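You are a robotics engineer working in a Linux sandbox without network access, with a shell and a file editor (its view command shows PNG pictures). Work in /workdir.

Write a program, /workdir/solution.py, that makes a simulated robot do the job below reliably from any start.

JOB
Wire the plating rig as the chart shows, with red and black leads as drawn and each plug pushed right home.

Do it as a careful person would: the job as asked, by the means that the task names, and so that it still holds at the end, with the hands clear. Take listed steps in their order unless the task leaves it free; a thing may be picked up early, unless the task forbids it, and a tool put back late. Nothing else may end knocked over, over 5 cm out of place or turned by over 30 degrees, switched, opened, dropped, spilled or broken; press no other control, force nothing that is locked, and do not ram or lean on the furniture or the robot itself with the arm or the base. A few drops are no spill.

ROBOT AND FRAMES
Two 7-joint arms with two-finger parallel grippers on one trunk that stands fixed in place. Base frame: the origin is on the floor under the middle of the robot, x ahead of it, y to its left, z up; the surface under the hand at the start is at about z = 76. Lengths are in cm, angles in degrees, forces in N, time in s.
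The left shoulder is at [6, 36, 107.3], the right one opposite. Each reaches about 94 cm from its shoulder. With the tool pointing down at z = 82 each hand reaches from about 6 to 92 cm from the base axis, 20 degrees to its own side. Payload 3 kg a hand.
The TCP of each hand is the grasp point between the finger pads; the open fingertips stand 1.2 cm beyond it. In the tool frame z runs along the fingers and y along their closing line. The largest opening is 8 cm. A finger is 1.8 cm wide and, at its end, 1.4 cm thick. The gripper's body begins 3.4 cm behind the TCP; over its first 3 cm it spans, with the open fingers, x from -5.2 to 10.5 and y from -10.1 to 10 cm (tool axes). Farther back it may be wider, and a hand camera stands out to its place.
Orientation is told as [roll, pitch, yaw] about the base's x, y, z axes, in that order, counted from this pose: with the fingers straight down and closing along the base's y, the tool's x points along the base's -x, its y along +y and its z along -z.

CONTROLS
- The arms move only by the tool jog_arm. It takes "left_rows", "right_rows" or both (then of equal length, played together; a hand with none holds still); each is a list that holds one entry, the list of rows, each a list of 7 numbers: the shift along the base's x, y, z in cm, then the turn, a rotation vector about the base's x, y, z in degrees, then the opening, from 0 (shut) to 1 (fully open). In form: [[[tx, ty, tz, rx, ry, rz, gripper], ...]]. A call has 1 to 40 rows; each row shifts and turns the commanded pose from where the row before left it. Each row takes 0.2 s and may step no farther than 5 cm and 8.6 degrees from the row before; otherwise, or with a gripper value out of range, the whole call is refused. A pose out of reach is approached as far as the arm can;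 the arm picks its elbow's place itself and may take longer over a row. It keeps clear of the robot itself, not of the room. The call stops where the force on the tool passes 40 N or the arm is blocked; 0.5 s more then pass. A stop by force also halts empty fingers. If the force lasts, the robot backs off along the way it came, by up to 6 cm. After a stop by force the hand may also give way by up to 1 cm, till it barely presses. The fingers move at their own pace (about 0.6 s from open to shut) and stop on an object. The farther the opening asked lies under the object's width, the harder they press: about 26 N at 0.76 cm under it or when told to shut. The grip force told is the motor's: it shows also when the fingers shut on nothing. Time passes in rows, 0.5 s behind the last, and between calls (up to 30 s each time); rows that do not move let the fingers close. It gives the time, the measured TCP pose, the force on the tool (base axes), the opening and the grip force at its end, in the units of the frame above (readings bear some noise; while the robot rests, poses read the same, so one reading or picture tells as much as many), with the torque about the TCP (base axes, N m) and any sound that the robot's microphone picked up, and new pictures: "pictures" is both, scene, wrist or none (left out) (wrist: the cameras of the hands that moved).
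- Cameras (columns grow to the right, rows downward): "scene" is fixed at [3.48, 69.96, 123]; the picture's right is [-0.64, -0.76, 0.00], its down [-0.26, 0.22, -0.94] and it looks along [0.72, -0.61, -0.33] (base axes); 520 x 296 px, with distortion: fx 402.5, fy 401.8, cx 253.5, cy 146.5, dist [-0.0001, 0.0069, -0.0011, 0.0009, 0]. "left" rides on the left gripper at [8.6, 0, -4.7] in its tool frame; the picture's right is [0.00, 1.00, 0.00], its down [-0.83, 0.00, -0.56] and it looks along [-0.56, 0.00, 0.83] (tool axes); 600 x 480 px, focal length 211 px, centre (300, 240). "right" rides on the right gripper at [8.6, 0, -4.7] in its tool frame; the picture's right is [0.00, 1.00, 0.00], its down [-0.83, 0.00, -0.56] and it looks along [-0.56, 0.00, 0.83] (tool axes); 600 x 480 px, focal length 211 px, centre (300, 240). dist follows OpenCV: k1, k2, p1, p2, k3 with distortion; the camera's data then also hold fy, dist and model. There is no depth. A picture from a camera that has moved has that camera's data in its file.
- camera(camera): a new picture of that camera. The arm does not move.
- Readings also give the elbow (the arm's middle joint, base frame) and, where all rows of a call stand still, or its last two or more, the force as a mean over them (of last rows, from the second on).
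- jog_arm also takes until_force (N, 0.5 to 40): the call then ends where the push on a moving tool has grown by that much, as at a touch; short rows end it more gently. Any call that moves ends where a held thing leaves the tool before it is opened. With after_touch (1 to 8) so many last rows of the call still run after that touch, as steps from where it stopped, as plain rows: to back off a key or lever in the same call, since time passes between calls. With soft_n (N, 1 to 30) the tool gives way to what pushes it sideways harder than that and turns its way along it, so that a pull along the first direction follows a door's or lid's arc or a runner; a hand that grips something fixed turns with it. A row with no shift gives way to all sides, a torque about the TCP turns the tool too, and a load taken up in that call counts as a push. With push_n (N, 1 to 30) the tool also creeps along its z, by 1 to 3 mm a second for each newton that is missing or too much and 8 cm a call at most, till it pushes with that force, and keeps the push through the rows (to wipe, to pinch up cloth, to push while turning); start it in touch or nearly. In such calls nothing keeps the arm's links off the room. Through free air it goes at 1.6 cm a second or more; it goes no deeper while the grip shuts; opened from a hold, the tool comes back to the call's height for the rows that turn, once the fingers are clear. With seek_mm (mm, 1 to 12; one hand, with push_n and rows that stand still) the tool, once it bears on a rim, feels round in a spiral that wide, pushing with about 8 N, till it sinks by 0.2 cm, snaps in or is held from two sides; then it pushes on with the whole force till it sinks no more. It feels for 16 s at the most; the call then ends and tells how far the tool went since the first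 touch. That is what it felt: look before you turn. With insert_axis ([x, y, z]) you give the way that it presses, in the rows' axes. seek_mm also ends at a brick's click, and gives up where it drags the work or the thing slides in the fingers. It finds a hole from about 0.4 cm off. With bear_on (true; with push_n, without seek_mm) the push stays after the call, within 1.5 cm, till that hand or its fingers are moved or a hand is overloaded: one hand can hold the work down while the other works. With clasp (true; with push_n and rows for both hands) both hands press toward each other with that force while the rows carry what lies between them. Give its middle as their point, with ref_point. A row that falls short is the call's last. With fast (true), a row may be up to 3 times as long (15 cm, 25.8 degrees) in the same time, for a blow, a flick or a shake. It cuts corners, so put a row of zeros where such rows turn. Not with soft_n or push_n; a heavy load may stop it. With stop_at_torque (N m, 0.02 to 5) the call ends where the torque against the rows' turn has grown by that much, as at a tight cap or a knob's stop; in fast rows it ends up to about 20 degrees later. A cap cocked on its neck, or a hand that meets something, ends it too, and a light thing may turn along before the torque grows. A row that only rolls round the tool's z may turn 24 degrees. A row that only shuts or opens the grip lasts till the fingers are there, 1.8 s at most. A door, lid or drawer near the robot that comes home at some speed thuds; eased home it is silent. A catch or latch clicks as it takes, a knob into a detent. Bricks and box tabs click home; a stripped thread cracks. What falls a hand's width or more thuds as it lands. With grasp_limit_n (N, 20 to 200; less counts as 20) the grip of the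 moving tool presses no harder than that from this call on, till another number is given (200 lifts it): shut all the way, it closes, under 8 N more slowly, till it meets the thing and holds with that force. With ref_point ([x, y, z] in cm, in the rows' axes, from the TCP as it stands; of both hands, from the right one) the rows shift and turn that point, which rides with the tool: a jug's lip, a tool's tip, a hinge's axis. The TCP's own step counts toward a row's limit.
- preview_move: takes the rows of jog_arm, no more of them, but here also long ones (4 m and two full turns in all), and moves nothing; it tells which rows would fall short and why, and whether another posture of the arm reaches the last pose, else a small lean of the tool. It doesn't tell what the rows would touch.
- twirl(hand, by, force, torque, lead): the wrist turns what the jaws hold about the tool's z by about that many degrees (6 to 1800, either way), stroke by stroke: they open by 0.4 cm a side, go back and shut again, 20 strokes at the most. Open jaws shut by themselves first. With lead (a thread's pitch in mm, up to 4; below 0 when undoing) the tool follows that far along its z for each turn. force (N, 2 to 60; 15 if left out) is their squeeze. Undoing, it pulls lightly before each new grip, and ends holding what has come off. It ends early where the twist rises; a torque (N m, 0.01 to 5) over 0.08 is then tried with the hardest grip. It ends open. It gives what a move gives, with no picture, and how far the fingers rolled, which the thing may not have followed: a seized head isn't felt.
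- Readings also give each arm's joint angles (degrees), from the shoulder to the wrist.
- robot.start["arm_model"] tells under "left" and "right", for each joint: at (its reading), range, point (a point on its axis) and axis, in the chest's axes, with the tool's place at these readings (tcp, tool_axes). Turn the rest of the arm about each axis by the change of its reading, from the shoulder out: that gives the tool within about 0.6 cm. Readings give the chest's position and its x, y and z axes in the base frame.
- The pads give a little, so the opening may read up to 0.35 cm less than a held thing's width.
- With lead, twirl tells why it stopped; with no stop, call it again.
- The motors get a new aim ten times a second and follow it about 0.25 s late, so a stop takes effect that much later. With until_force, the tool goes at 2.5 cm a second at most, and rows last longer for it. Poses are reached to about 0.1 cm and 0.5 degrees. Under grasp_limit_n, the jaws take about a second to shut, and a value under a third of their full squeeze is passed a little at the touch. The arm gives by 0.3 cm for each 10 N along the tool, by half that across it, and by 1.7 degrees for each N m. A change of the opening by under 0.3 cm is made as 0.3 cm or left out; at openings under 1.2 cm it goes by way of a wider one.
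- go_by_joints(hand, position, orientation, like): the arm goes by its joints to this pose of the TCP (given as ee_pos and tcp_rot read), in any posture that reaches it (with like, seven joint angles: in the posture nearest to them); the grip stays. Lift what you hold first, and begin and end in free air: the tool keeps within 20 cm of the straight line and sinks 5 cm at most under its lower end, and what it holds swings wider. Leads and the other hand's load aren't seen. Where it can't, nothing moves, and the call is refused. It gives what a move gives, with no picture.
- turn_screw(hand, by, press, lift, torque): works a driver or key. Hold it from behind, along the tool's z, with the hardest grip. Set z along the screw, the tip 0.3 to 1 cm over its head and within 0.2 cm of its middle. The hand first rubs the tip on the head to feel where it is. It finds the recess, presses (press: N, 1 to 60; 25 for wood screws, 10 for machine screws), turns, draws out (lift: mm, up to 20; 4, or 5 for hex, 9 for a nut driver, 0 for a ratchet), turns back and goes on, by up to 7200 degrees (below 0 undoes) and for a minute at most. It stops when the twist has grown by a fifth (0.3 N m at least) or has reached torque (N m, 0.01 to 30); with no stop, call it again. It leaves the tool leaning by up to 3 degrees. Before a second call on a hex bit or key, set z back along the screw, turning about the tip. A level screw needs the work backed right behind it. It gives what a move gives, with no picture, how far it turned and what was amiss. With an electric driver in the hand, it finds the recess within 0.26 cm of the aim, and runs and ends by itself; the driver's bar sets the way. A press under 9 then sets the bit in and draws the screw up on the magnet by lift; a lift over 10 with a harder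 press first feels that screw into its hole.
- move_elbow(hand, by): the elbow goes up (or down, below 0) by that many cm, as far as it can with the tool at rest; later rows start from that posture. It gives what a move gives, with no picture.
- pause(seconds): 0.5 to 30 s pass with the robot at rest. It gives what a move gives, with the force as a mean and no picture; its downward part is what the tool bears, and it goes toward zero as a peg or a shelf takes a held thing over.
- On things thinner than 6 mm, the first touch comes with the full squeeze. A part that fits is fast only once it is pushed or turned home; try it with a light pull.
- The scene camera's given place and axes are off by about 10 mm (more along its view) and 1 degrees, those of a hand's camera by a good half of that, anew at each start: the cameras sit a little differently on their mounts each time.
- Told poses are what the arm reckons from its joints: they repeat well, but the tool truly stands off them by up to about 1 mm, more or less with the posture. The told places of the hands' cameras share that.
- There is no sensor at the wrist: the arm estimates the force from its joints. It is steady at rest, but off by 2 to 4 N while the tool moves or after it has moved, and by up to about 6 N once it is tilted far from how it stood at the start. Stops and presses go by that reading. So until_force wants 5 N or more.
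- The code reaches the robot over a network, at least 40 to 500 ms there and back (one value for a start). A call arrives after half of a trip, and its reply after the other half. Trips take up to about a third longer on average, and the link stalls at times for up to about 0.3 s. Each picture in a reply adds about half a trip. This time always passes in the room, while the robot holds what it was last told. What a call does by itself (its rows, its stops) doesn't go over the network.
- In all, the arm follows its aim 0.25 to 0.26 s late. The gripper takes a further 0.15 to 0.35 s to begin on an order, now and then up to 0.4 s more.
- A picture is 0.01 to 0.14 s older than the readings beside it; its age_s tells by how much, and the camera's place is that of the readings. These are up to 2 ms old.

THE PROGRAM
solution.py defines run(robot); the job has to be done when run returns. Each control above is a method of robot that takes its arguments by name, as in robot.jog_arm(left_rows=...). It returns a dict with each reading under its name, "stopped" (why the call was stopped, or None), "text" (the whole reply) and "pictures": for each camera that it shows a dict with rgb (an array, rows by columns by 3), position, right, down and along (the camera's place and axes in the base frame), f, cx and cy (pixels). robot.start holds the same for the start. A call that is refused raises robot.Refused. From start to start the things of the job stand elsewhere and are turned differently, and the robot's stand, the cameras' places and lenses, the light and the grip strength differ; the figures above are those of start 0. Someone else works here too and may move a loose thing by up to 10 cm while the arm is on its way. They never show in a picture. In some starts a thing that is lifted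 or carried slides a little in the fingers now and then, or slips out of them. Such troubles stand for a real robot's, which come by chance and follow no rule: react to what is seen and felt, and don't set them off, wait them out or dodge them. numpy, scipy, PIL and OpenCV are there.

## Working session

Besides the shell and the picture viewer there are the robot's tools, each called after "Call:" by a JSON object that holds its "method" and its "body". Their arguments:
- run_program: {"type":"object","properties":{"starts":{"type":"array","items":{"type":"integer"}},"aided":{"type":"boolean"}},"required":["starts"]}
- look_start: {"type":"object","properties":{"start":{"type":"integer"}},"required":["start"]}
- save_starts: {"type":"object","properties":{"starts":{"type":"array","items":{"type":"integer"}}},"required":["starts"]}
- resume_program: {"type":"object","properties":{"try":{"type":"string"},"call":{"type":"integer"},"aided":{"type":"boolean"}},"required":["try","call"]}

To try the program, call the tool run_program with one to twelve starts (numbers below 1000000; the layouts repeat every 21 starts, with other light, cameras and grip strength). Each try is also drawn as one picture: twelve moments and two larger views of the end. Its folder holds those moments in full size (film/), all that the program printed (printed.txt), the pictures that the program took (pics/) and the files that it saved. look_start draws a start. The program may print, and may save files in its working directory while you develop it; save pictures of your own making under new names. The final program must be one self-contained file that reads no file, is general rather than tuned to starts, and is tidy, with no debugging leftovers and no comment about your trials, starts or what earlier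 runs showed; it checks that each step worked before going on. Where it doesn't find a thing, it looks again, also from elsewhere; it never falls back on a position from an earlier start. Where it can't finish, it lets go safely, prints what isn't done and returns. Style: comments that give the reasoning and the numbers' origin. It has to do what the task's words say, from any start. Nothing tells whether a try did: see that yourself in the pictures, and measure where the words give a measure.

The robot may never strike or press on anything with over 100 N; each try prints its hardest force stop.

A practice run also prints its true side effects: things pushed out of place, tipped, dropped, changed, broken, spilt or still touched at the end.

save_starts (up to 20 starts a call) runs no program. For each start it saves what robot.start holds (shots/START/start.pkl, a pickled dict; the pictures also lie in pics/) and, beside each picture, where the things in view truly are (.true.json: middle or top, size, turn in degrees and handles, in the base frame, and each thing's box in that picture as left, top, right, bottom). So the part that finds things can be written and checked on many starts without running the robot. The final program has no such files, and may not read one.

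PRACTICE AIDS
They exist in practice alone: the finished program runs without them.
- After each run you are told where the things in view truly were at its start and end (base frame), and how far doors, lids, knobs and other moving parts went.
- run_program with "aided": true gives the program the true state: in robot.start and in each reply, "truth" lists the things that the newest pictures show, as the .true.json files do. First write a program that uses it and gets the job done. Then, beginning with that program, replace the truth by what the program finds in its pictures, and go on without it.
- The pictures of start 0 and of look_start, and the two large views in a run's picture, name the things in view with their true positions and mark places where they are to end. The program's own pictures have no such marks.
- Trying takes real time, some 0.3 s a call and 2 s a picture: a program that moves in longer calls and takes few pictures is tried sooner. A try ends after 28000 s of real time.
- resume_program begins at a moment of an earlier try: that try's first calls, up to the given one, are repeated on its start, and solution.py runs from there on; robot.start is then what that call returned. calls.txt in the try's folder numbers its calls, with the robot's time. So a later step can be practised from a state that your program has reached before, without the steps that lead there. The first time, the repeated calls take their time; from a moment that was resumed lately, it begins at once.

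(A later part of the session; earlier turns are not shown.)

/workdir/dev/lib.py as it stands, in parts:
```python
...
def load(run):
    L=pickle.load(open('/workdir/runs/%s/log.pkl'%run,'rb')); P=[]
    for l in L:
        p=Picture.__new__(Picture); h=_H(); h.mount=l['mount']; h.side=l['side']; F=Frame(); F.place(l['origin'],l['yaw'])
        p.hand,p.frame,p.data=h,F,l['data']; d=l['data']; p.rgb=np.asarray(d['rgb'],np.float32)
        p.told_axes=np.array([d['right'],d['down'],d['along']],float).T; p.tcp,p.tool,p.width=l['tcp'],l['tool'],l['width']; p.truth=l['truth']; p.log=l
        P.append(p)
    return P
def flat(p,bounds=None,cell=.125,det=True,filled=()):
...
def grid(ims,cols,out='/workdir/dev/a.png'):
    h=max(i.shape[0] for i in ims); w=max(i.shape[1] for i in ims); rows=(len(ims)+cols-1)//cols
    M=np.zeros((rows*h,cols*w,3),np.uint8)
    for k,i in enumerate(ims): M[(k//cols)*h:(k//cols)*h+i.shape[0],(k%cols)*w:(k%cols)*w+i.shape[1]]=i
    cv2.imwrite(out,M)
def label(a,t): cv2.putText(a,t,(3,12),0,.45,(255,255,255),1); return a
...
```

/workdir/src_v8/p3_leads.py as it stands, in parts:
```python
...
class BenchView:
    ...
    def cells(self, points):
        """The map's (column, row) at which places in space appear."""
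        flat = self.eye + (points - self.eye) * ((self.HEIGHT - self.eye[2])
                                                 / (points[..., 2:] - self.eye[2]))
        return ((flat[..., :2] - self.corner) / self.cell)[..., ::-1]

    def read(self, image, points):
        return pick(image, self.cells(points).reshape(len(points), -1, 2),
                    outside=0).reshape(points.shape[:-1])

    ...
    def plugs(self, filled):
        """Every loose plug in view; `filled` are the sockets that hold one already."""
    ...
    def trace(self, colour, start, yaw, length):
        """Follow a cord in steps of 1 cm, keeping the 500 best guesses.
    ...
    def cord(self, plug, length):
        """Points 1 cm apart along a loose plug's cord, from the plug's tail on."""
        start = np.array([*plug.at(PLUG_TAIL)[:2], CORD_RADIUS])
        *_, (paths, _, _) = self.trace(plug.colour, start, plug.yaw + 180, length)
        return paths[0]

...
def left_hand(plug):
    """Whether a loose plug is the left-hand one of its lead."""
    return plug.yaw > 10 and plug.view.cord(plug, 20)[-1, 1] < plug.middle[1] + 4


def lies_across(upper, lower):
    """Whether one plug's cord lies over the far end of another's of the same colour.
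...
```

```bash
cd /workdir; for s in 7173 6060 6165 5010 7194 7215; do echo $s; grep -E '^## (plugs|taking|raking|towing|moving|trouble)|thud' runs/049_start$s/trace.txt | sed -n '6,26p' | sed 's/ s[01]\.[0-9]*//g; s/ lean 0//; s/ skew 0//; s/ c0.00//g' | awk '!/plugs/ || n++<2' | cut -c1-230; done; cat > dev/flat.py <<'EOF'
exec(open('/workdir/dev/lib.py').read())
ims=[]
for run in sys.argv[1:]:
    T=open('/workdir/runs/%s/trace.txt'%run).read().split('\n'); P=load(run)
    k=next(i for i,l in enumerate(T) if l.startswith('## moving to [-11.2'))
    before=[int(x.split('#')[-1]) for x in T[:k] if x.startswith('look')][-1]
    j=next(i for i in range(k,len(T)) if T[i].startswith('## plugs'))
    after=[int(x.split('#')[-1]) for x in T[:j] if x.startswith('look')][-1]
    for n in (before,after): ims.append(label(flat(P[n],((-22,1),(-35,35)),.125)[0],run[4:]+' #%d'%n))
grid(ims,2)
EOF
python3 dev/flat.py 049_start7173 049_start6060 049_start6165 049_start5010 049_start7194 049_start7215
```

```text
7173
## plugs: r(-10.3,15.1) 84 c1.00 U L, r(-5.0,12.6) 86 c1.00 L, b(-7.4,23.2) 92 L, r(-3.6,34.4) -90 c0.14, b(-11.2,26.2) 88 L, r(-3.9,74.7) 92 c0.26 L, b(-14.0,-13.6) -98 c1.00
## taking b(-11.2,26.2) 88 left back 1
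## towing to [-15.   85.7   1.7 -90.    0. ]
## moving to [-15.   44.9   0.6]
## taking b(-13.6,45.4) -86 left back 0
## plugs: r(-10.3,15.1) 84 U L, r(-5.0,12.6) 86 c1.00 L, b(-7.3,23.2) 94 L, r(-3.6,34.4) -90 c0.10, b(-14.9,44.5) -90, r(-3.9,74.6) 94 c0.12 L
## raking the b(-7.3,23.2) 94
## taking b(-12.8,23.2) 102 left back 1
## towing to [-11.2  82.2   1.7 -90.    0. ]
## taking r(-11.8,15.2) 98 left back 1
## towing to [ -7.4  78.7   2.4 -90.  -20. ]
## raking the r(-7.6,-27.6) -94 c0.37
## taking r(-12.3,-27.4) -100 c0.09 right lean 22 back 0 skew 15
6060
## plugs: r(-4.9,12.6) 86 c1.00 L, r(-10.2,15.2) 88 c1.00 U L, b(-7.4,22.9) 92 L, b(-11.3,26.4) 88 L, r(-3.6,34.4) -90 c0.32, r(-3.9,74.6) 94 c0.15 L, b(-13.1,-13.6) -94 c1.00, b(-14.9,-15.6) -114 c1.00
## moving to [-11.2 -17.9   0.6]
## taking b(-14.8,-15.7) -118 c1.00 right back 1
## plugs: r(-4.9,12.7) 86 c0.26 L, r(-10.4,15.1) 88 c1.00 L, b(-7.1,22.9) 82 L, b(-11.1,25.9) 88 L, r(-3.6,34.3) -90 c0.09, r(-3.9,74.7) 94 c0.13 L, b(-12.8,-14.3) -92 c1.00, b(-10.9,-17.1) -88 c1.00
## taking b(-11.1,25.9) 88 left back 1
## towing to [-15.   85.7   1.7 -90.    0. ]
## raking the r(-10.4,15.2) 88 c1.00
## taking r(-10.6,14.8) 72 c0.13 left back 1 skew -15
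## towing to [ -7.4  78.7   2.4 -90.  -20. ]
## raking the b(-7.1,22.3) 74
## taking b(-12.2,23.1) 86 left back 1
## towing to [-11.2  82.2   1.7 -90.    0. ]
## raking the r(-7.6,-27.6) -96 c0.03
6165
## plugs: r(-4.9,12.6) 86 c1.00 L, r(-10.1,15.1) 86 c1.00 U L, b(-7.4,23.0) 92 L, b(-10.8,26.2) 88 L, r(-3.5,34.4) -90 c0.30, r(-3.5,74.6) 92 c0.06 L, b(-13.1,-13.8) -98 c1.00
## moving to [-11.2 -17.8   0.6]
## taking b(-15.6,-15.3) -122 c1.00 right back 1
## trouble: the black plug at (-15.8, -15.4) is no longer there
## plugs: r(-10.1,15.2) 86 c1.00 U L, b(-7.3,22.8) 90 L, b(-10.6,25.6) 88 c0.03 L, r(-4.9,12.4) 88 c1.00 L, r(-3.4,34.5) -90 c0.04, r(-3.5,74.6) 92 c0.10 L
## moving to [-11.2 -18.    0.6]
## taking b(-14.6,-16.1) -112 c1.00 right back 1
## trouble: the black plug at (-14.8, -16.5) is no longer there
## moving to [-11.2 -18.7   0.6]
## taking b(-13.9,-17.1) -110 c1.00 right back 1
## taking b(-11.7,24.9) 90 left back 1
## towing to [-15.   85.7   1.7 -90.    0. ]
## moving to [-15.   44.9   0.6]
## taking b(-13.3,45.9) -86 left back 0
## raking the b(-7.9,22.1) 84
## taking b(-12.1,22.2) 98 left back 1
## towing to [-11.2  82.2   1.7 -90.    0. ]
5010
## plugs: r(-10.2,15.3) 88 c1.00 U L, r(-4.9,12.7) 86 c1.00 L, r(-3.5,34.4) -90 c0.08, b(-8.1,22.9) 90 c1.00 L, b(-10.8,26.3) 86 c1.00 L, r(-4.0,74.7) 92 c0.50 L, b(-12.9,-13.8) -90 c1.00
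## moving to [-11.2 -17.9   0.6]
## taking b(-15.6,-15.8) -114 c1.00 right back 1
## plugs: r(-10.2,15.1) 86 c1.00 L, r(-4.9,12.7) 86 c0.25 L, b(-7.2,22.2) 80 L, r(-3.5,34.4) -90 c0.10, b(-10.7,26.6) 86 L, r(-3.9,74.7) 92 c0.40 L, b(-13.0,-13.8) -94 c1.00
## raking the b(-10.7,26.6) 86
## taking b(-13.9,26.6) 92 left back 1
## towing to [-15.   85.7   1.7 -90.    0. ]
## raking the r(-10.2,15.3) 88 c1.00
## raking the b(-7.2,21.7) 76
## taking b(-12.2,22.1) 88 left back 1
## towing to [-11.2  82.2   1.7 -90.    0. ]
## taking r(-13.4,15.1) 86 left back 1
## towing to [ -7.4  78.7   2.4 -90.  -20. ]
## raking the r(-7.6,-27.6) -96 c0.15
7194
## plugs: r(-10.2,15.3) 88 c1.00 U L, r(-4.9,12.7) 86 c1.00 L, r(-3.5,34.4) -90 c0.53, b(-10.9,26.6) 88 c0.29 L, b(-7.8,22.8) 92 L, r(-3.9,74.9) 92 c0.15 L, b(-12.9,-13.9) -88 c1.00
## moving to [-11.2 -18.    0.6]
## taking b(-15.2,-15.9) -116 c1.00 right back 1
## plugs: r(-10.2,15.1) 88 c1.00 L, r(-4.9,12.7) 86 c0.02 L, r(-3.5,34.4) -90 c0.42, b(-7.3,21.9) 80 L, b(-10.9,26.6) 88 L, r(-3.8,74.7) 94 c0.13 L, b(-12.9,-13.5) -92 c1.00, b(-10.9,-16.7) -90 c1.00
## taking b(-10.9,26.6) 88 left back 1
## towing to [-15.   85.7   1.7 -90.    0. ]
## raking the r(-10.4,15.3) 88 c1.00
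## taking r(-10.7,14.9) 72 c0.08 left back 1 skew -15
## towing to [ -7.4  78.7   2.4 -90.  -20. ]
## raking the b(-7.4,21.4) 70
## taking b(-12.4,22.1) 86 left back 1
## towing to [-11.2  82.2   1.7 -90.    0. ]
## raking the r(-7.6,-27.7) -96 c0.10
7215
## plugs: r(-10.2,15.2) 86 c1.00 U L, r(-4.9,12.6) 88 c1.00 L, b(-7.8,22.8) 92 L, b(-11.1,26.4) 88 L, r(-3.6,34.4) -90 c0.08, r(-4.1,74.7) 94 c0.20 L, b(-15.9,-15.2) -118 c1.00, b(-13.4,-13.7) -92 c1.00
## moving to [-11.2 -18.    0.6]
## taking b(-16.0,-15.4) -118 c1.00 right back 1
## plugs: r(-10.4,15.2) 86 c1.00 L, r(-4.9,12.7) 86 c0.30 L, b(-7.2,21.9) 80 L, r(-3.6,34.4) -90 c0.06, b(-11.6,26.5) 88 L, r(-4.1,74.6) 94 c0.24 L, b(-14.0,-13.5) -94 c1.00, b(-11.0,-17.9) -88 c1.00
## taking b(-11.6,26.5) 88 left back 1
## towing to [-15.   85.7   1.7 -90.    0. ]
## raking the b(-7.2,21.9) 78
## taking r(-12.1,15.3) 96 c0.12 left back 1
## towing to [ -7.4  78.7   2.4 -90.  -20. ]
## moving to [-7.4 37.9  0.6]
## taking r(-10.6,39.2) -96 left back 0
## taking b(-11.4,22.3) 92 left back 1
## towing to [-11.2  82.2   1.7 -90.    0. ]
## raking the r(-7.6,-27.6) -94 c0.17Traceback (most recent call last):
  File "/workdir/dev/flat.py", line 5, in <module>
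    k=next(i for i,l in enumerate(T) if l.startswith('## moving to [-11.2'))
StopIteration
```

View /workdir/dev/a.png

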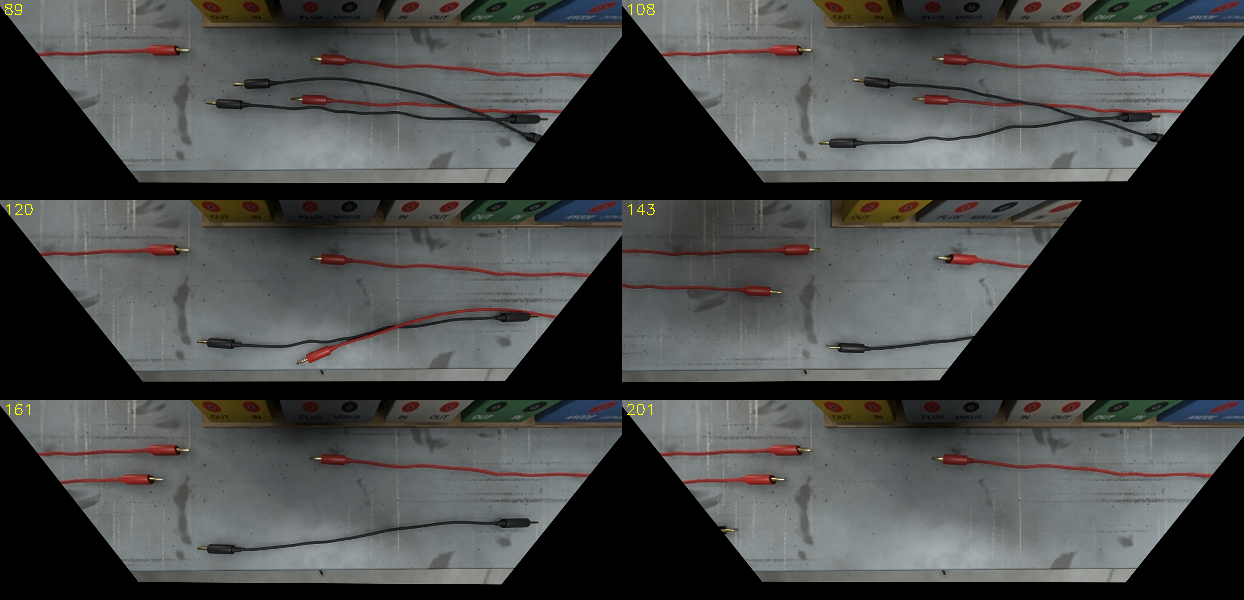

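```bash
cd /workdir; cat > dev/flat.py <<'EOF'
exec(open('/workdir/dev/lib.py').read())
ims=[]
for run in sys.argv[1:]:
    T=open('/workdir/runs/%s/trace.txt'%run).read().split('\n'); P=load(run)
    K=[i for i,l in enumerate(T) if l.startswith('## plugs')]
    for k in K[1:3]:
        n=[int(x.split('#')[-1]) for x in T[:k] if x.startswith('look')][-1]
        a,v=flat(P[n],((-22,1),(-30,35)),.11); H,W=a.shape[:2]
        hs=[p for p in v.plugs(()) if p.colour=='black' and left_hand(p)]
        for p,col in zip(sorted(hs,key=lambda p:p.middle[0]),((255,255,0),(0,255,255))):
            for q in v.cord(p,36): c=v.cells(q); cv2.circle(a,(int(W-1-c[0]),int(H-1-c[1])),1,col,-1)
        ims.append(label(a,run[4:]+' #%d %s'%(n,[bool(lies_across(p,q)) for p in hs for q in hs if p is not q])))
grid(ims,2)
EOF
python3 dev/flat.py 049_start7173 049_start6060 049_start6165 049_start5010; grep -A16 -m1 '^## moving to \[-11.2' runs/049_start6165/trace.txt | cut -c1-120
```

```text
## moving to [-11.2 -17.8   0.6]
## taking b(-15.6,-15.3) -122 s1.37 c1.00 right lean 0 back 1 skew 0
left n16 {} -> [-30.85, 48.88, 31.97, 0.06, -0.0] w2.56 F[-1.0, 1.1, 0.1] t136.8   J[-4, -18, -15, 136, -6, 61, -16]
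right n11 {} -> [-15.36, -15.08, 12.52, 58.16, -0.5] w2.63 F[-0.2, -0.3, 2.7] t139.7   J[6, 28, 17, 110, -11, 44, -28]
look right #17
right n1 {} -> [-15.69, -15.27, 8.77, 59.86, 0.2] w2.63 F[0.6, -1.3, -0.7] t141.0   J[7, 31, 16, 112, -14, 39, -28]
right n3 {} -> [-15.56, -15.21, 3.41, 59.86, -0.0] w2.63 F[-0.7, -0.7, 0.4] t142.3   J[8, 38, 14, 109, -15, 35, -28]
right n7 {'until_force': 6} -> [-15.51, -15.27, 1.96, 59.76, -0.1] w2.63 F[-0.7, -0.9, 2.2] t144.8 stopped in row 7 (rig
right n1 {} -> [-15.52, -15.26, 1.91, 60.16, 0.1] w2.66 F[0.0, -3.1, 3.9] t145.7   J[9, 40, 14, 109, -16, 33, -27]
right n3 {} -> [-15.54, -15.24, 1.91, 60.16, 0.1] w5.65 F[-1.1, -0.4, 1.0] t147.7   J[9, 40, 14, 109, -16, 33, -27]
right n1 {} -> [-15.67, -15.2, 3.7, 60.16, -0.1] w5.65 F[0.3, -1.1, -0.2] t148.6   J[8, 38, 15, 110, -15, 35, -28]
right n2 {} -> [-15.59, -15.19, 12.59, 60.16, -0.1] w5.65 F[-1.0, -1.0, 0.0] t149.7   J[6, 27, 17, 111, -12, 43, -30]
right n1 {} -> [-15.21, -14.38, 12.45, 60.16, 0.1] w2.63 F[-0.9, -1.1, 0.5] t151.1   J[7, 29, 18, 109, -12, 44, -30]
look right #18
## trouble: the black plug at (-15.8, -15.4) is no longer there
right n12 {} -> [-31.12, -55.11, 31.96, -0.24, -0.1] w2.63 F[0.0, -0.3, 1.0] t154.7   J[-18, -17, -2, 136, -1, 61, -20]
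left n6 {} -> [-7.13, 52.1, 22.08, 0.06, -0.0] w2.56 F[-1.0, 0.7, 0.1] t157.4   J[-5, 30, -14, 91, 8, 60, -20]
```

View /workdir/dev/a.png

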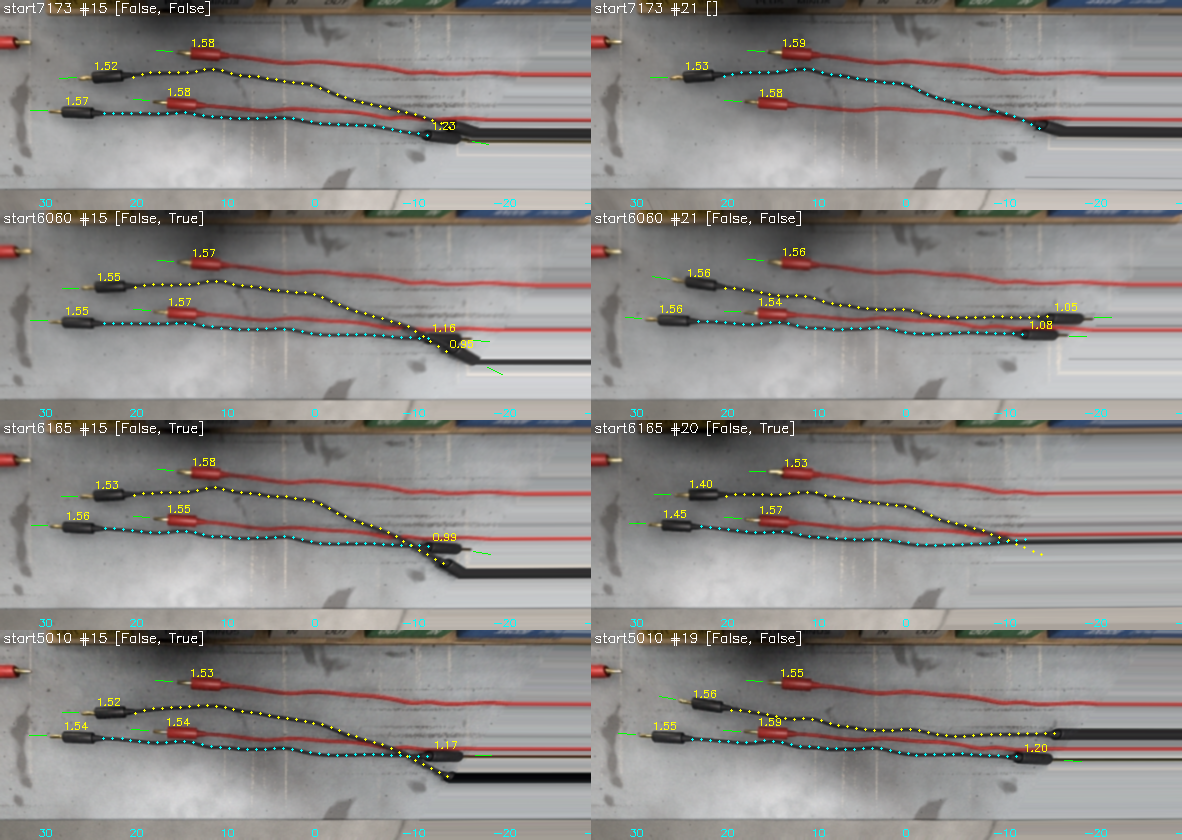

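Call:
{"method": "run_program", "body": {"starts": [7236,7257,7278,7299,7320,7341,7362,7383,7404,7425,7446,7467], "aided": true}}

```text
start 7236: the program ran to its end; ended at 408 s after 213 calls; force stops 0; side effects: pl red2 b is still touched; picture: runs/050_start7236/film.png
truly, at the start (base frame, cm): red lead middle [62.3, 3.2, 76.3]; red plug middle [61.8, 23.4, 76.6], turned 1.0 degrees; red plug middle [62.2, -17.0, 76.7], turned 177.0 degrees; black lead middle [66.8, 9.4, 76.4]; black plug middle [67.6, 29.6, 76.6], turned -3.0 degrees; black plug middle [65.3, -10.8, 76.6], turned 177.0 degrees; red lead middle [67.6, -1.9, 76.3]; red plug middle [68.7, 18.3, 76.6], turned 177.0 degrees; red plug middle [66.6, -22.1, 76.6], turned -2.0 degrees; black lead middle [69.7, 6.0, 76.5]; black plug middle [70.9, 25.9, 76.6], turned 1.0 degrees; black plug middle [62.2, -12.1, 77.2], turned 146.0 degrees; red lead middle [72.7, -4.4, 76.3]; red plug middle [74.1, 15.7, 76.6], turned 176.0 degrees; red plug middle [71.5, -24.6, 76.6], turned -5.0 degrees
truly, at the end (base frame, cm): red lead middle [75.1, 57.8, 76.3]; red plug middle [75.3, 37.6, 76.7], turned 3.0 degrees; red lead middle [71.0, 61.8, 76.3]; red plug middle [71.0, 41.6, 76.7], turned 2.0 degrees; black plug middle [67.4, 44.9, 76.7], turned 178.0 degrees; red lead middle [67.3, -5.2, 79.1]; red plug middle [70.0, 14.4, 76.7], turned -8.0 degrees; red plug middle [66.2, -24.5, 84.0], turned -175.0 degrees; caliper jaw middle [86.1, -34.3, 77.0], slid to -0.0 (shut 0.0, open 13.0); slide caliper middle [87.7, -41.0, 76.2], turned -90.0 degrees; ball peen hammer middle [98.5, -30.0, 77.5], turned 90.0 degrees; plating rig middle [82.8, 3.0, 81.1], turned -90.0 degrees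; right wing nut middle [98.0, -6.0, 81.1], turned to -0.0 degrees (shut 0.0, open 1440.0); stud board middle [98.0, -2.0, 79.4], turned -90.0 degrees; left wing nut middle [98.0, 2.0, 81.1], turned to -0.0 degrees (shut 0.0, open 1440.0)
truly, parts that move: caliper jaw slides from 0 (shut) to 130 (open) mm: -0 at the start, -0 to -0 on the way, -0 at the end; right wing nut turns from 0 (shut) to 1440 (open) degrees: -0 at the start, -0 to -0 on the way, -0 at the end; left wing nut turns from 0 (shut) to 1440 (open) degrees: -0 at the start, -0 to -0 on the way, -0 at the end
troubles 0 rakes 4 relays 0 snaps 0 thuds 0 untwist 1 edge ['0.00', '0.00', '0.00', '0.00'] repush 0

start 7257: the program ran to its end; ended at 402 s after 203 calls; force stops 0; side effects: pl red2 b is still touched; picture: runs/050_start7257/film.png
truly, at the start (base frame, cm): red lead middle [62.3, 3.2, 76.3]; red plug middle [61.8, 23.4, 76.6], turned 1.0 degrees; red plug middle [62.2, -17.0, 76.7], turned 177.0 degrees; black lead middle [66.8, 9.4, 76.4]; black plug middle [67.6, 29.6, 76.6], turned -3.0 degrees; black plug middle [65.3, -10.8, 76.6], turned 177.0 degrees; red lead middle [67.6, -1.9, 76.3]; red plug middle [68.7, 18.3, 76.6], turned 177.0 degrees; red plug middle [66.6, -22.1, 76.6], turned -2.0 degrees; black lead middle [69.7, 6.0, 76.5]; black plug middle [70.9, 25.9, 76.6], turned 1.0 degrees; black plug middle [62.2, -12.1, 77.2], turned 146.0 degrees; red lead middle [72.7, -4.4, 76.3]; red plug middle [74.1, 15.7, 76.6], turned 176.0 degrees; red plug middle [71.5, -24.6, 76.6], turned -5.0 degrees; plating rig middle [82.8, 3.0, 81.1], turned -90.0 degrees
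truly, at the end (base frame, cm): red lead middle [75.3, 57.6, 76.3]; red plug middle [75.4, 37.4, 76.6], turned 1.0 degrees; red plug middle [71.4, 42.2, 76.7], turned 6.0 degrees; red lead middle [67.5, -5.2, 79.0]; red plug middle [69.9, 14.5, 76.7], turned -7.0 degrees; red plug middle [66.8, -24.5, 83.9], turned 179.0 degrees; caliper jaw middle [86.1, -34.3, 77.0], slid to -0.0 (shut 0.0, open 13.0); slide caliper middle [87.7, -41.0, 76.2], turned -90.0 degrees; ball peen hammer middle [98.5, -30.0, 77.5], turned 90.0 degrees; plating rig middle [82.8, 3.0, 81.1], turned -90.0 degrees; right wing nut middle [98.0, -6.0, 81.1], turned to -0.0 degrees (shut 0.0, open 1440.0); stud board middle [98.0, -2.0, 79.4], turned -90.0 degrees; left wing nut middle [98.0, 2.0, 81.1], turned to -0.0 degrees (shut 0.0, open 1440.0)
truly, parts that move: caliper jaw slides from 0 (shut) to 130 (open) mm: -0 at the start, -0 to -0 on the way, -0 at the end; right wing nut turns from 0 (shut) to 1440 (open) degrees: -0 at the start, -0 to -0 on the way, -0 at the end; left wing nut turns from 0 (shut) to 1440 (open) degrees: -0 at the start, -0 to -0 on the way, -0 at the end
troubles 0 rakes 3 relays 0 snaps 0 thuds 0 untwist 1 edge ['0.00', '0.00', '0.00', '0.00'] repush 0

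start 7278: the program ran to its end; ended at 430 s after 221 calls; force stops 0; side effects: pl red2 b is still touched; picture: runs/050_start7278/film.png
truly, at the start (base frame, cm): red lead middle [62.3, 3.2, 76.3]; red plug middle [61.8, 23.4, 76.6], turned 1.0 degrees; red plug middle [62.2, -17.0, 76.7], turned 177.0 degrees; black lead middle [66.8, 9.4, 76.4]; black plug middle [67.6, 29.6, 76.6], turned -3.0 degrees; black plug middle [65.3, -10.8, 76.6], turned 177.0 degrees; red lead middle [67.6, -1.9, 76.3]; red plug middle [68.7, 18.3, 76.6], turned 177.0 degrees; red plug middle [66.6, -22.1, 76.6], turned -2.0 degrees; black lead middle [69.7, 6.0, 76.5]; black plug middle [70.9, 25.9, 76.6], turned 1.0 degrees; black plug middle [62.2, -12.1, 77.2], turned 146.0 degrees; red lead middle [72.7, -4.4, 76.3]; red plug middle [74.1, 15.7, 76.6], turned 176.0 degrees; red plug middle [71.5, -24.6, 76.6], turned -5.0 degrees
truly, at the end (base frame, cm): red lead middle [75.0, 57.4, 76.3]; red plug middle [74.8, 77.5, 76.7], turned -177.0 degrees; red plug middle [75.3, 37.2, 76.6], turned 1.0 degrees; black lead middle [64.2, 68.8, 76.4]; black plug middle [64.7, 48.6, 76.7], turned -176.0 degrees; red lead middle [71.1, 61.8, 76.3]; red plug middle [71.4, 82.0, 76.7], turned 180.0 degrees; red plug middle [70.8, 41.6, 76.7], turned 3.0 degrees; black lead middle [67.6, 65.2, 76.3]; black plug middle [67.6, 45.0, 76.7], turned 179.0 degrees; red lead middle [67.2, -5.1, 78.8]; red plug middle [70.1, 14.5, 76.7], turned 168.0 degrees; red plug middle [66.5, -24.4, 83.9], turned 39.0 degrees; caliper jaw middle [86.1, -34.3, 77.0], slid to -0.0 (shut 0.0, open 13.0); slide caliper middle [87.7, -41.0, 76.2], turned -90.0 degrees; ball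 peen hammer middle [98.5, -30.0, 77.5], turned 90.0 degrees
truly, parts that move: caliper jaw slides from 0 (shut) to 130 (open) mm: -0 at the start, -0 to -0 on the way, -0 at the end
troubles 0 rakes 3 relays 0 snaps 0 thuds 0 untwist 1 edge ['0.00', '0.00', '0.00', '0.00'] repush 0

start 7299: the program ran to its end; ended at 409 s after 203 calls; force stops 0; side effects: pl red2 b is still touched; picture: runs/050_start7299/film.png
truly, at the start (base frame, cm): red lead middle [62.3, 3.2, 76.3]; red plug middle [61.8, 23.4, 76.6], turned 1.0 degrees; red plug middle [62.2, -17.0, 76.7], turned 177.0 degrees; black lead middle [66.8, 9.4, 76.4]; black plug middle [67.6, 29.6, 76.6], turned -3.0 degrees; black plug middle [65.3, -10.8, 76.6], turned 177.0 degrees; red lead middle [67.6, -1.9, 76.3]; red plug middle [68.7, 18.3, 76.6], turned 177.0 degrees; red plug middle [66.6, -22.1, 76.6], turned -2.0 degrees; black lead middle [69.7, 6.0, 76.5]; black plug middle [70.9, 25.9, 76.6], turned 1.0 degrees; black plug middle [62.2, -12.1, 77.2], turned 146.0 degrees; red lead middle [72.7, -4.4, 76.3]; red plug middle [74.1, 15.7, 76.6], turned 176.0 degrees; red plug middle [71.5, -24.6, 76.6], turned -5.0 degrees; plating rig middle [82.8, 3.0, 81.1], turned -90.0 degrees
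truly, at the end (base frame, cm): red lead middle [75.2, 57.5, 76.3]; red lead middle [67.2, -5.3, 79.1]; red plug middle [70.1, 14.3, 76.7], turned 169.0 degrees; red plug middle [66.9, -24.5, 84.0], turned 3.0 degrees; caliper jaw middle [86.1, -34.3, 77.0], slid to -0.0 (shut 0.0, open 13.0); slide caliper middle [87.7, -41.0, 76.2], turned -90.0 degrees; ball peen hammer middle [98.5, -30.0, 77.5], turned 90.0 degrees; plating rig middle [82.8, 3.0, 81.1], turned -90.0 degrees; right wing nut middle [98.0, -6.0, 81.1], turned to -0.0 degrees (shut 0.0, open 1440.0); stud board middle [98.0, -2.0, 79.4], turned -90.0 degrees
truly, parts that move: caliper jaw slides from 0 (shut) to 130 (open) mm: -0 at the start, -0 to -0 on the way, -0 at the end; right wing nut turns from 0 (shut) to 1440 (open) degrees: -0 at the start, -0 to -0 on the way, -0 at the end
troubles 0 rakes 3 relays 0 snaps 0 thuds 0 untwist 1 edge ['0.00', '0.00', '0.00', '0.00'] repush 0

start 7320: the program ran to its end; ended at 488 s after 233 calls; force stops 0; side effects: pl red2 b is still touched; picture: runs/050_start7320/film.png
truly, at the start (base frame, cm): red lead middle [62.3, 3.2, 76.3]; red plug middle [61.8, 23.4, 76.6], turned 1.0 degrees; red plug middle [62.2, -17.0, 76.7], turned 177.0 degrees; black lead middle [66.8, 9.4, 76.4]; black plug middle [67.6, 29.6, 76.6], turned -3.0 degrees; black plug middle [65.3, -10.8, 76.6], turned 177.0 degrees; red lead middle [67.6, -1.9, 76.3]; red plug middle [68.7, 18.3, 76.6], turned 177.0 degrees; red plug middle [66.6, -22.1, 76.6], turned -2.0 degrees; black lead middle [69.7, 6.0, 76.5]; black plug middle [70.9, 25.9, 76.6], turned 1.0 degrees; black plug middle [62.2, -12.1, 77.2], turned 146.0 degrees; red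 lead middle [72.7, -4.4, 76.3]; red plug middle [74.1, 15.7, 76.6], turned 176.0 degrees; red plug middle [71.5, -24.6, 76.6], turned -5.0 degrees; caliper jaw middle [86.1, -34.3, 77.0], slid to -0.0 (shut 0.0, open 13.0)
truly, at the end (base frame, cm): red lead middle [67.6, -5.1, 79.0]; red plug middle [69.9, 14.6, 76.7], turned -7.0 degrees; red plug middle [67.1, -24.4, 83.9], turned 179.0 degrees; caliper jaw middle [86.1, -34.3, 77.0], slid to -0.0 (shut 0.0, open 13.0); slide caliper middle [87.7, -41.0, 76.2], turned -90.0 degrees; ball peen hammer middle [98.5, -30.0, 77.5], turned 90.0 degrees; plating rig middle [82.8, 3.0, 81.1], turned -90.0 degrees; right wing nut middle [98.0, -6.0, 81.1], turned to -0.0 degrees (shut 0.0, open 1440.0); stud board middle [98.0, -2.0, 79.4], turned -90.0 degrees; left wing nut middle [98.0, 2.0, 81.1], turned to -0.0 degrees (shut 0.0, open 1440.0)
truly, parts that move: caliper jaw slides from 0 (shut) to 130 (open) mm: -0 at the start, -0 to -0 on the way, -0 at the end; right wing nut turns from 0 (shut) to 1440 (open) degrees: -0 at the start, -0 to -0 on the way, -0 at the end; left wing nut turns from 0 (shut) to 1440 (open) degrees: -0 at the start, -0 to -0 on the way, -0 at the end
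troubles 0 rakes 3 relays 0 snaps 0 thuds 0 untwist 1 edge ['0.00', '0.00', '0.00', '0.00'] repush 0

start 7341: the program ran to its end; ended at 518 s after 253 calls; force stops 0; side effects: pl red2 b is still touched; picture: runs/050_start7341/film.png
truly, at the start (base frame, cm): red lead middle [62.3, 3.2, 76.3]; red plug middle [61.8, 23.4, 76.6], turned 1.0 degrees; red plug middle [62.2, -17.0, 76.7], turned 177.0 degrees; black lead middle [66.8, 9.4, 76.4]; black plug middle [67.6, 29.6, 76.6], turned -3.0 degrees; black plug middle [65.3, -10.8, 76.6], turned 177.0 degrees; red lead middle [67.6, -1.9, 76.3]; red plug middle [68.7, 18.3, 76.6], turned 177.0 degrees; red plug middle [66.6, -22.1, 76.6], turned -2.0 degrees; black lead middle [69.7, 6.1, 76.5]; black plug middle [70.9, 25.9, 76.6], turned 1.0 degrees; black plug middle [62.2, -12.1, 77.2], turned 146.0 degrees; red lead middle [72.7, -4.4, 76.3]; red plug middle [74.1, 15.7, 76.6], turned 176.0 degrees; red plug middle [71.5, -24.6, 76.6], turned -5.0 degrees; caliper jaw middle [86.1, -34.3, 77.0], slid to -0.0 (shut 0.0, open 13.0)
truly, at the end (base frame, cm): red lead middle [75.3, 57.6, 76.3]; red plug middle [75.3, 37.4, 76.7], turned 2.0 degrees; black lead middle [64.5, 67.8, 76.3]; black plug middle [63.9, 47.6, 76.7], turned 2.0 degrees; red lead middle [71.5, 62.1, 76.3]; red plug middle [71.8, 41.9, 76.7], turned 7.0 degrees; black lead middle [67.9, 65.0, 76.4]; black plug middle [68.0, 44.8, 76.7], turned -179.0 degrees; red lead middle [67.7, -5.1, 79.0]; red plug middle [69.9, 14.5, 76.7], turned -7.0 degrees; red plug middle [67.0, -24.4, 84.0], turned 176.0 degrees; caliper jaw middle [86.1, -34.3, 77.0], slid to -0.0 (shut 0.0, open 13.0); slide caliper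 middle [87.7, -41.0, 76.2], turned -90.0 degrees; ball peen hammer middle [98.5, -30.0, 77.5], turned 90.0 degrees; plating rig middle [82.8, 3.0, 81.1], turned -90.0 degrees; right wing nut middle [98.0, -6.0, 81.1], turned to -0.0 degrees (shut 0.0, open 1440.0)
truly, parts that move: caliper jaw slides from 0 (shut) to 130 (open) mm: -0 at the start, -0 to -0 on the way, -0 at the end; right wing nut turns from 0 (shut) to 1440 (open) degrees: -0 at the start, -0 to -0 on the way, -0 at the end
troubles 1 rakes 3 relays 0 snaps 0 thuds 0 untwist 1 edge ['0.00', '0.00', '0.00', '0.00'] repush 0

start 7362: the program ran to its end; ended at 475 s after 215 calls; force stops 0; side effects: pl red2 b is still touched; picture: runs/050_start7362/film.png
truly, at the start (base frame, cm): red lead middle [62.3, 3.2, 76.3]; red plug middle [61.8, 23.4, 76.6], turned 1.0 degrees; red plug middle [62.2, -17.0, 76.7], turned 177.0 degrees; black lead middle [66.8, 9.4, 76.4]; black plug middle [67.6, 29.6, 76.6], turned -3.0 degrees; black plug middle [65.3, -10.8, 76.6], turned 177.0 degrees; red lead middle [67.6, -1.9, 76.3]; red plug middle [68.7, 18.3, 76.6], turned 177.0 degrees; red plug middle [66.6, -22.1, 76.6], turned -2.0 degrees; black lead middle [69.7, 6.0, 76.5]; black plug middle [70.9, 25.9, 76.6], turned 1.0 degrees; black plug middle [62.2, -12.1, 77.2], turned 146.0 degrees; red lead middle [72.7, -4.4, 76.3]; red plug middle [74.1, 15.7, 76.6], turned 176.0 degrees; red plug middle [71.5, -24.6, 76.6], turned -5.0 degrees
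truly, at the end (base frame, cm): red lead middle [75.3, 57.7, 76.3]; red plug middle [75.5, 37.5, 76.6], turned 1.0 degrees; red plug middle [71.2, 42.4, 76.7], turned 178.0 degrees; red lead middle [67.6, -5.1, 79.0]; red plug middle [70.0, 14.5, 76.7], turned -7.0 degrees; red plug middle [66.8, -24.4, 84.0], turned 180.0 degrees; caliper jaw middle [86.1, -34.3, 77.0], slid to -0.0 (shut 0.0, open 13.0); slide caliper middle [87.7, -41.0, 76.2], turned -90.0 degrees; ball peen hammer middle [98.5, -30.0, 77.5], turned 90.0 degrees; plating rig middle [82.8, 3.0, 81.1], turned -90.0 degrees; right wing nut middle [98.0, -6.0, 81.1], turned to -0.0 degrees (shut 0.0, open 1440.0); stud board middle [98.0, -2.0, 79.4], turned -90.0 degrees; left wing nut middle [98.0, 2.0, 81.1], turned to -0.0 degrees (shut 0.0, open 1440.0)
truly, parts that move: caliper jaw slides from 0 (shut) to 130 (open) mm: -0 at the start, -0 to -0 on the way, -0 at the end; right wing nut turns from 0 (shut) to 1440 (open) degrees: -0 at the start, -0 to -0 on the way, -0 at the end; left wing nut turns from 0 (shut) to 1440 (open) degrees: -0 at the start, -0 to -0 on the way, -0 at the end
troubles 0 rakes 3 relays 0 snaps 0 thuds 0 untwist 1 edge ['0.00', '0.00', '0.00', '0.00'] repush 0

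start 7383: the program ran to its end; ended at 389 s after 203 calls; force stops 0; side effects: pl red2 b is still touched; picture: runs/050_start7383/film.png
truly, at the start (base frame, cm): red lead middle [62.3, 3.2, 76.3]; red plug middle [61.8, 23.4, 76.6], turned 1.0 degrees; red plug middle [62.2, -17.0, 76.7], turned 177.0 degrees; black lead middle [66.8, 9.4, 76.4]; black plug middle [67.6, 29.6, 76.6], turned -3.0 degrees; black plug middle [65.3, -10.8, 76.6], turned 177.0 degrees; red lead middle [67.6, -1.9, 76.3]; red plug middle [68.7, 18.3, 76.6], turned 177.0 degrees; red plug middle [66.6, -22.1, 76.6], turned -2.0 degrees; black lead middle [69.7, 6.0, 76.5]; black plug middle [70.9, 25.9, 76.6], turned 1.0 degrees; black plug middle [62.2, -12.1, 77.2], turned 146.0 degrees; red lead middle [72.7, -4.4, 76.3]; red plug middle [74.1, 15.7, 76.6], turned 176.0 degrees; red plug middle [71.5, -24.6, 76.6], turned -5.0 degrees; wiring chart middle [94.2, 29.5, 89.6], turned -90.0 degrees
truly, at the end (base frame, cm): red lead middle [75.2, 57.4, 76.3]; red plug middle [75.3, 37.2, 76.6], turned 0.0 degrees; red lead middle [71.1, 62.3, 76.3]; red lead middle [67.2, -5.2, 79.1]; red plug middle [70.0, 14.4, 76.7], turned -8.0 degrees; red plug middle [66.6, -24.5, 83.9], turned 70.0 degrees; caliper jaw middle [86.1, -34.3, 77.0], slid to -0.0 (shut 0.0, open 13.0); slide caliper middle [87.7, -41.0, 76.2], turned -90.0 degrees; ball peen hammer middle [98.5, -30.0, 77.5], turned 90.0 degrees; plating rig middle [82.8, 3.0, 81.1], turned -90.0 degrees; right wing nut middle [98.0, -6.0, 81.1], turned to -0.0 degrees (shut 0.0, open 1440.0); stud board middle [98.0, -2.0, 79.4], turned -90.0 degrees
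truly, parts that move: caliper jaw slides from 0 (shut) to 130 (open) mm: -0 at the start, -0 to -0 on the way, -0 at the end; right wing nut turns from 0 (shut) to 1440 (open) degrees: -0 at the start, -0 to -0 on the way, -0 at the end
troubles 0 rakes 3 relays 0 snaps 0 thuds 0 untwist 1 edge ['0.00', '0.00', '0.00', '0.00'] repush 0

start 7404: the program ran to its end; ended at 467 s after 203 calls; force stops 0; side effects: pl red2 b is still touched; picture: runs/050_start7404/film.png
truly, at the start (base frame, cm): red lead middle [62.3, 3.2, 76.3]; red plug middle [61.8, 23.4, 76.6], turned 1.0 degrees; red plug middle [62.2, -17.0, 76.7], turned 177.0 degrees; black lead middle [66.8, 9.4, 76.4]; black plug middle [67.6, 29.6, 76.6], turned -3.0 degrees; black plug middle [65.3, -10.8, 76.6], turned 177.0 degrees; red lead middle [67.6, -1.9, 76.3]; red plug middle [68.7, 18.3, 76.6], turned 177.0 degrees; red plug middle [66.6, -22.1, 76.6], turned -2.0 degrees; black lead middle [69.7, 6.0, 76.5]; black plug middle [70.9, 25.9, 76.6], turned 1.0 degrees; black plug middle [62.2, -12.1, 77.2], turned 146.0 degrees; red lead middle [72.7, -4.4, 76.3]; red plug middle [74.1, 15.7, 76.6], turned 176.0 degrees; red plug middle [71.5, -24.6, 76.6], turned -5.0 degrees; plating rig middle [82.8, 3.0, 81.1], turned -90.0 degrees
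truly, at the end (base frame, cm): red lead middle [75.3, 57.7, 76.3]; red plug middle [75.4, 37.5, 76.6], turned 1.0 degrees; red lead middle [71.3, 62.5, 76.3]; red plug middle [71.3, 42.3, 76.7], turned 3.0 degrees; black plug middle [67.6, 45.1, 76.7], turned 178.0 degrees; red lead middle [67.6, -5.1, 79.1]; red plug middle [70.0, 14.6, 76.7], turned -7.0 degrees; red plug middle [67.0, -24.4, 83.9], turned -177.0 degrees; caliper jaw middle [86.1, -34.3, 77.0], slid to -0.0 (shut 0.0, open 13.0); slide caliper middle [87.7, -41.0, 76.2], turned -90.0 degrees; ball peen hammer middle [98.5, -30.0, 77.5], turned 90.0 degrees; plating rig middle [82.8, 3.0, 81.1], turned -90.0 degrees; right wing nut middle [98.0, -6.0, 81.1], turned to -0.0 degrees (shut 0.0, open 1440.0); stud board middle [98.0, -2.0, 79.4], turned -90.0 degrees
truly, parts that move: caliper jaw slides from 0 (shut) to 130 (open) mm: -0 at the start, -0 to -0 on the way, -0 at the end; right wing nut turns from 0 (shut) to 1440 (open) degrees: -0 at the start, -0 to -0 on the way, -0 at the end
troubles 0 rakes 3 relays 0 snaps 0 thuds 0 untwist 1 edge ['0.00', '0.00', '0.00', '0.00'] repush 0

start 7425: the program ran to its end; ended at 438 s after 221 calls; force stops 0; side effects: pl red2 b is still touched; picture: runs/050_start7425/film.png
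truly, at the start (base frame, cm): red lead middle [62.3, 3.2, 76.3]; red plug middle [61.8, 23.4, 76.6], turned 1.0 degrees; red plug middle [62.2, -17.0, 76.7], turned 177.0 degrees; black lead middle [66.8, 9.4, 76.4]; black plug middle [67.6, 29.6, 76.6], turned -3.0 degrees; black plug middle [65.3, -10.8, 76.6], turned 177.0 degrees; red lead middle [67.6, -1.9, 76.3]; red plug middle [68.7, 18.3, 76.6], turned 177.0 degrees; red plug middle [66.6, -22.1, 76.6], turned -2.0 degrees; black lead middle [69.7, 6.0, 76.5]; black plug middle [70.9, 25.9, 76.6], turned 1.0 degrees; black plug middle [62.2, -12.1, 77.2], turned 146.0 degrees; red lead middle [72.7, -4.4, 76.3]; red plug middle [74.1, 15.7, 76.6], turned 176.0 degrees; red plug middle [71.5, -24.6, 76.6], turned -5.0 degrees
truly, at the end (base frame, cm): red lead middle [75.4, 57.6, 76.3]; red plug middle [75.6, 37.4, 76.6], turned 1.0 degrees; red plug middle [71.2, 42.3, 76.7], turned 5.0 degrees; red lead middle [66.9, -4.9, 79.0]; red plug middle [69.9, 14.7, 76.7], turned -9.0 degrees; red plug middle [65.2, -24.2, 83.9], turned 176.0 degrees; caliper jaw middle [86.1, -34.3, 77.0], slid to -0.0 (shut 0.0, open 13.0); slide caliper middle [87.7, -41.0, 76.2], turned -90.0 degrees; plating rig middle [82.8, 3.0, 81.1], turned -90.0 degrees; ball peen hammer middle [98.5, -30.0, 77.5], turned 90.0 degrees; right wing nut middle [98.0, -6.0, 81.1], turned to -0.0 degrees (shut 0.0, open 1440.0); stud board middle [98.0, -2.0, 79.4], turned -90.0 degrees; left wing nut middle [98.0, 2.0, 81.1], turned to -0.0 degrees (shut 0.0, open 1440.0)
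truly, parts that move: caliper jaw slides from 0 (shut) to 130 (open) mm: -0 at the start, -0 to -0 on the way, -0 at the end; right wing nut turns from 0 (shut) to 1440 (open) degrees: -0 at the start, -0 to -0 on the way, -0 at the end; left wing nut turns from 0 (shut) to 1440 (open) degrees: -0 at the start, -0 to -0 on the way, -0 at the end
troubles 0 rakes 3 relays 0 snaps 0 thuds 0 untwist 1 edge ['0.00', '0.00', '0.00', '0.00'] repush 0

start 7446: the program ran to its end; ended at 414 s after 221 calls; force stops 1, the hardest at 40 N; side effects: pl red2 b is still touched; picture: runs/050_start7446/film.png
truly, at the start (base frame, cm): red lead middle [62.3, 3.2, 76.3]; red plug middle [61.8, 23.4, 76.6], turned 1.0 degrees; red plug middle [62.2, -17.0, 76.7], turned 177.0 degrees; black lead middle [66.8, 9.4, 76.4]; black plug middle [67.6, 29.6, 76.6], turned -3.0 degrees; black plug middle [65.3, -10.8, 76.6], turned 177.0 degrees; red lead middle [67.6, -1.9, 76.3]; red plug middle [68.7, 18.3, 76.6], turned 177.0 degrees; red plug middle [66.6, -22.1, 76.6], turned -2.0 degrees; black lead middle [69.7, 6.0, 76.5]; black plug middle [70.9, 25.9, 76.6], turned 1.0 degrees; black plug middle [62.2, -12.1, 77.2], turned 146.0 degrees; red lead middle [72.7, -4.4, 76.3]; red plug middle [74.1, 15.7, 76.6], turned 176.0 degrees; red plug middle [71.5, -24.6, 76.6], turned -5.0 degrees
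truly, at the end (base frame, cm): red lead middle [75.3, 57.7, 76.3]; red plug middle [75.1, 77.9, 76.7], turned -178.0 degrees; red plug middle [75.5, 37.5, 76.6], turned 1.0 degrees; black lead middle [63.8, 68.8, 76.3]; black plug middle [63.9, 48.6, 76.7], turned 179.0 degrees; red lead middle [71.1, 62.2, 76.3]; red plug middle [70.7, 42.0, 76.7], turned 48.0 degrees; black lead middle [67.6, 65.6, 76.3]; black plug middle [67.6, 45.4, 76.7], turned 168.0 degrees; red lead middle [67.4, -5.2, 79.0]; red plug middle [70.0, 14.4, 76.7], turned -7.0 degrees; red plug middle [67.1, -24.4, 84.0], turned 133.0 degrees; caliper jaw middle [86.1, -34.3, 77.0], slid to -0.0 (shut 0.0, open 13.0); slide caliper middle [87.7, -41.0, 76.2], turned -90.0 degrees; ball peen hammer middle [98.5, -30.0, 77.5], turned 90.0 degrees; plating rig middle [82.8, 3.0, 81.1], turned -90.0 degrees
truly, parts that move: caliper jaw slides from 0 (shut) to 130 (open) mm: -0 at the start, -0 to -0 on the way, -0 at the end; left wing nut turns from 0 (shut) to 1440 (open) degrees: -0 at the start, -0 to -0 on the way, -0 at the end; washer on the stud slides from 0 (shut) to 7 (open) mm: 0 at the start, 0 to 0 on the way, 0 at the end; right wing nut turns from 0 (shut) to 1440 (open) degrees: -0 at the start, -0 to -0 on the way, -0 at the end
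troubles 0 rakes 3 relays 0 snaps 0 thuds 0 untwist 1 edge ['0.00', '0.00', '0.00', '0.00'] repush 0

start 7467: the program ran to its end; ended at 482 s after 238 calls; force stops 0; side effects: pl red2 b is still touched; picture: runs/050_start7467/film.png
truly, at the start (base frame, cm): red lead middle [62.3, 3.2, 76.3]; red plug middle [61.8, 23.4, 76.6], turned 1.0 degrees; red plug middle [62.2, -17.0, 76.7], turned 177.0 degrees; black lead middle [66.8, 9.4, 76.4]; black plug middle [67.6, 29.6, 76.6], turned -3.0 degrees; black plug middle [65.3, -10.8, 76.6], turned 177.0 degrees; red lead middle [67.6, -1.9, 76.3]; red plug middle [68.7, 18.3, 76.6], turned 177.0 degrees; red plug middle [66.6, -22.1, 76.6], turned -2.0 degrees; black lead middle [69.7, 6.0, 76.5]; black plug middle [70.9, 25.9, 76.6], turned 1.0 degrees; black plug middle [62.2, -12.1, 77.2], turned 146.0 degrees; red lead middle [72.7, -4.4, 76.3]; red plug middle [74.1, 15.7, 76.6], turned 176.0 degrees; red plug middle [71.5, -24.6, 76.6], turned -5.0 degrees; wiring chart middle [94.2, 29.5, 89.6], turned -90.0 degrees
truly, at the end (base frame, cm): red lead middle [75.3, 57.5, 76.3]; red plug middle [75.4, 37.3, 76.6], turned 0.0 degrees; red plug middle [71.9, 42.2, 76.7], turned -180.0 degrees; red lead middle [67.2, -5.3, 79.0]; red plug middle [70.0, 14.3, 76.7], turned -9.0 degrees; red plug middle [66.9, -24.5, 83.9], turned -169.0 degrees; caliper jaw middle [86.1, -34.3, 77.0], slid to -0.0 (shut 0.0, open 13.0); slide caliper middle [87.7, -41.0, 76.2], turned -90.0 degrees; ball peen hammer middle [98.5, -30.0, 77.5], turned 90.0 degrees; plating rig middle [82.8, 3.0, 81.1], turned -90.0 degrees; right wing nut middle [98.0, -6.0, 81.1], turned to -0.0 degrees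 (shut 0.0, open 1440.0); stud board middle [98.0, -2.0, 79.4], turned -90.0 degrees; left wing nut middle [98.0, 2.0, 81.1], turned to -0.0 degrees (shut 0.0, open 1440.0)
truly, parts that move: caliper jaw slides from 0 (shut) to 130 (open) mm: -0 at the start, -0 to -0 on the way, -0 at the end; right wing nut turns from 0 (shut) to 1440 (open) degrees: -0 at the start, -0 to -0 on the way, -0 at the end; left wing nut turns from 0 (shut) to 1440 (open) degrees: -0 at the start, -0 to -0 on the way, -0 at the end
troubles 1 rakes 3 relays 0 snaps 0 thuds 0 untwist 1 edge ['0.00', '0.00', '0.00', '0.00'] repush 0
```

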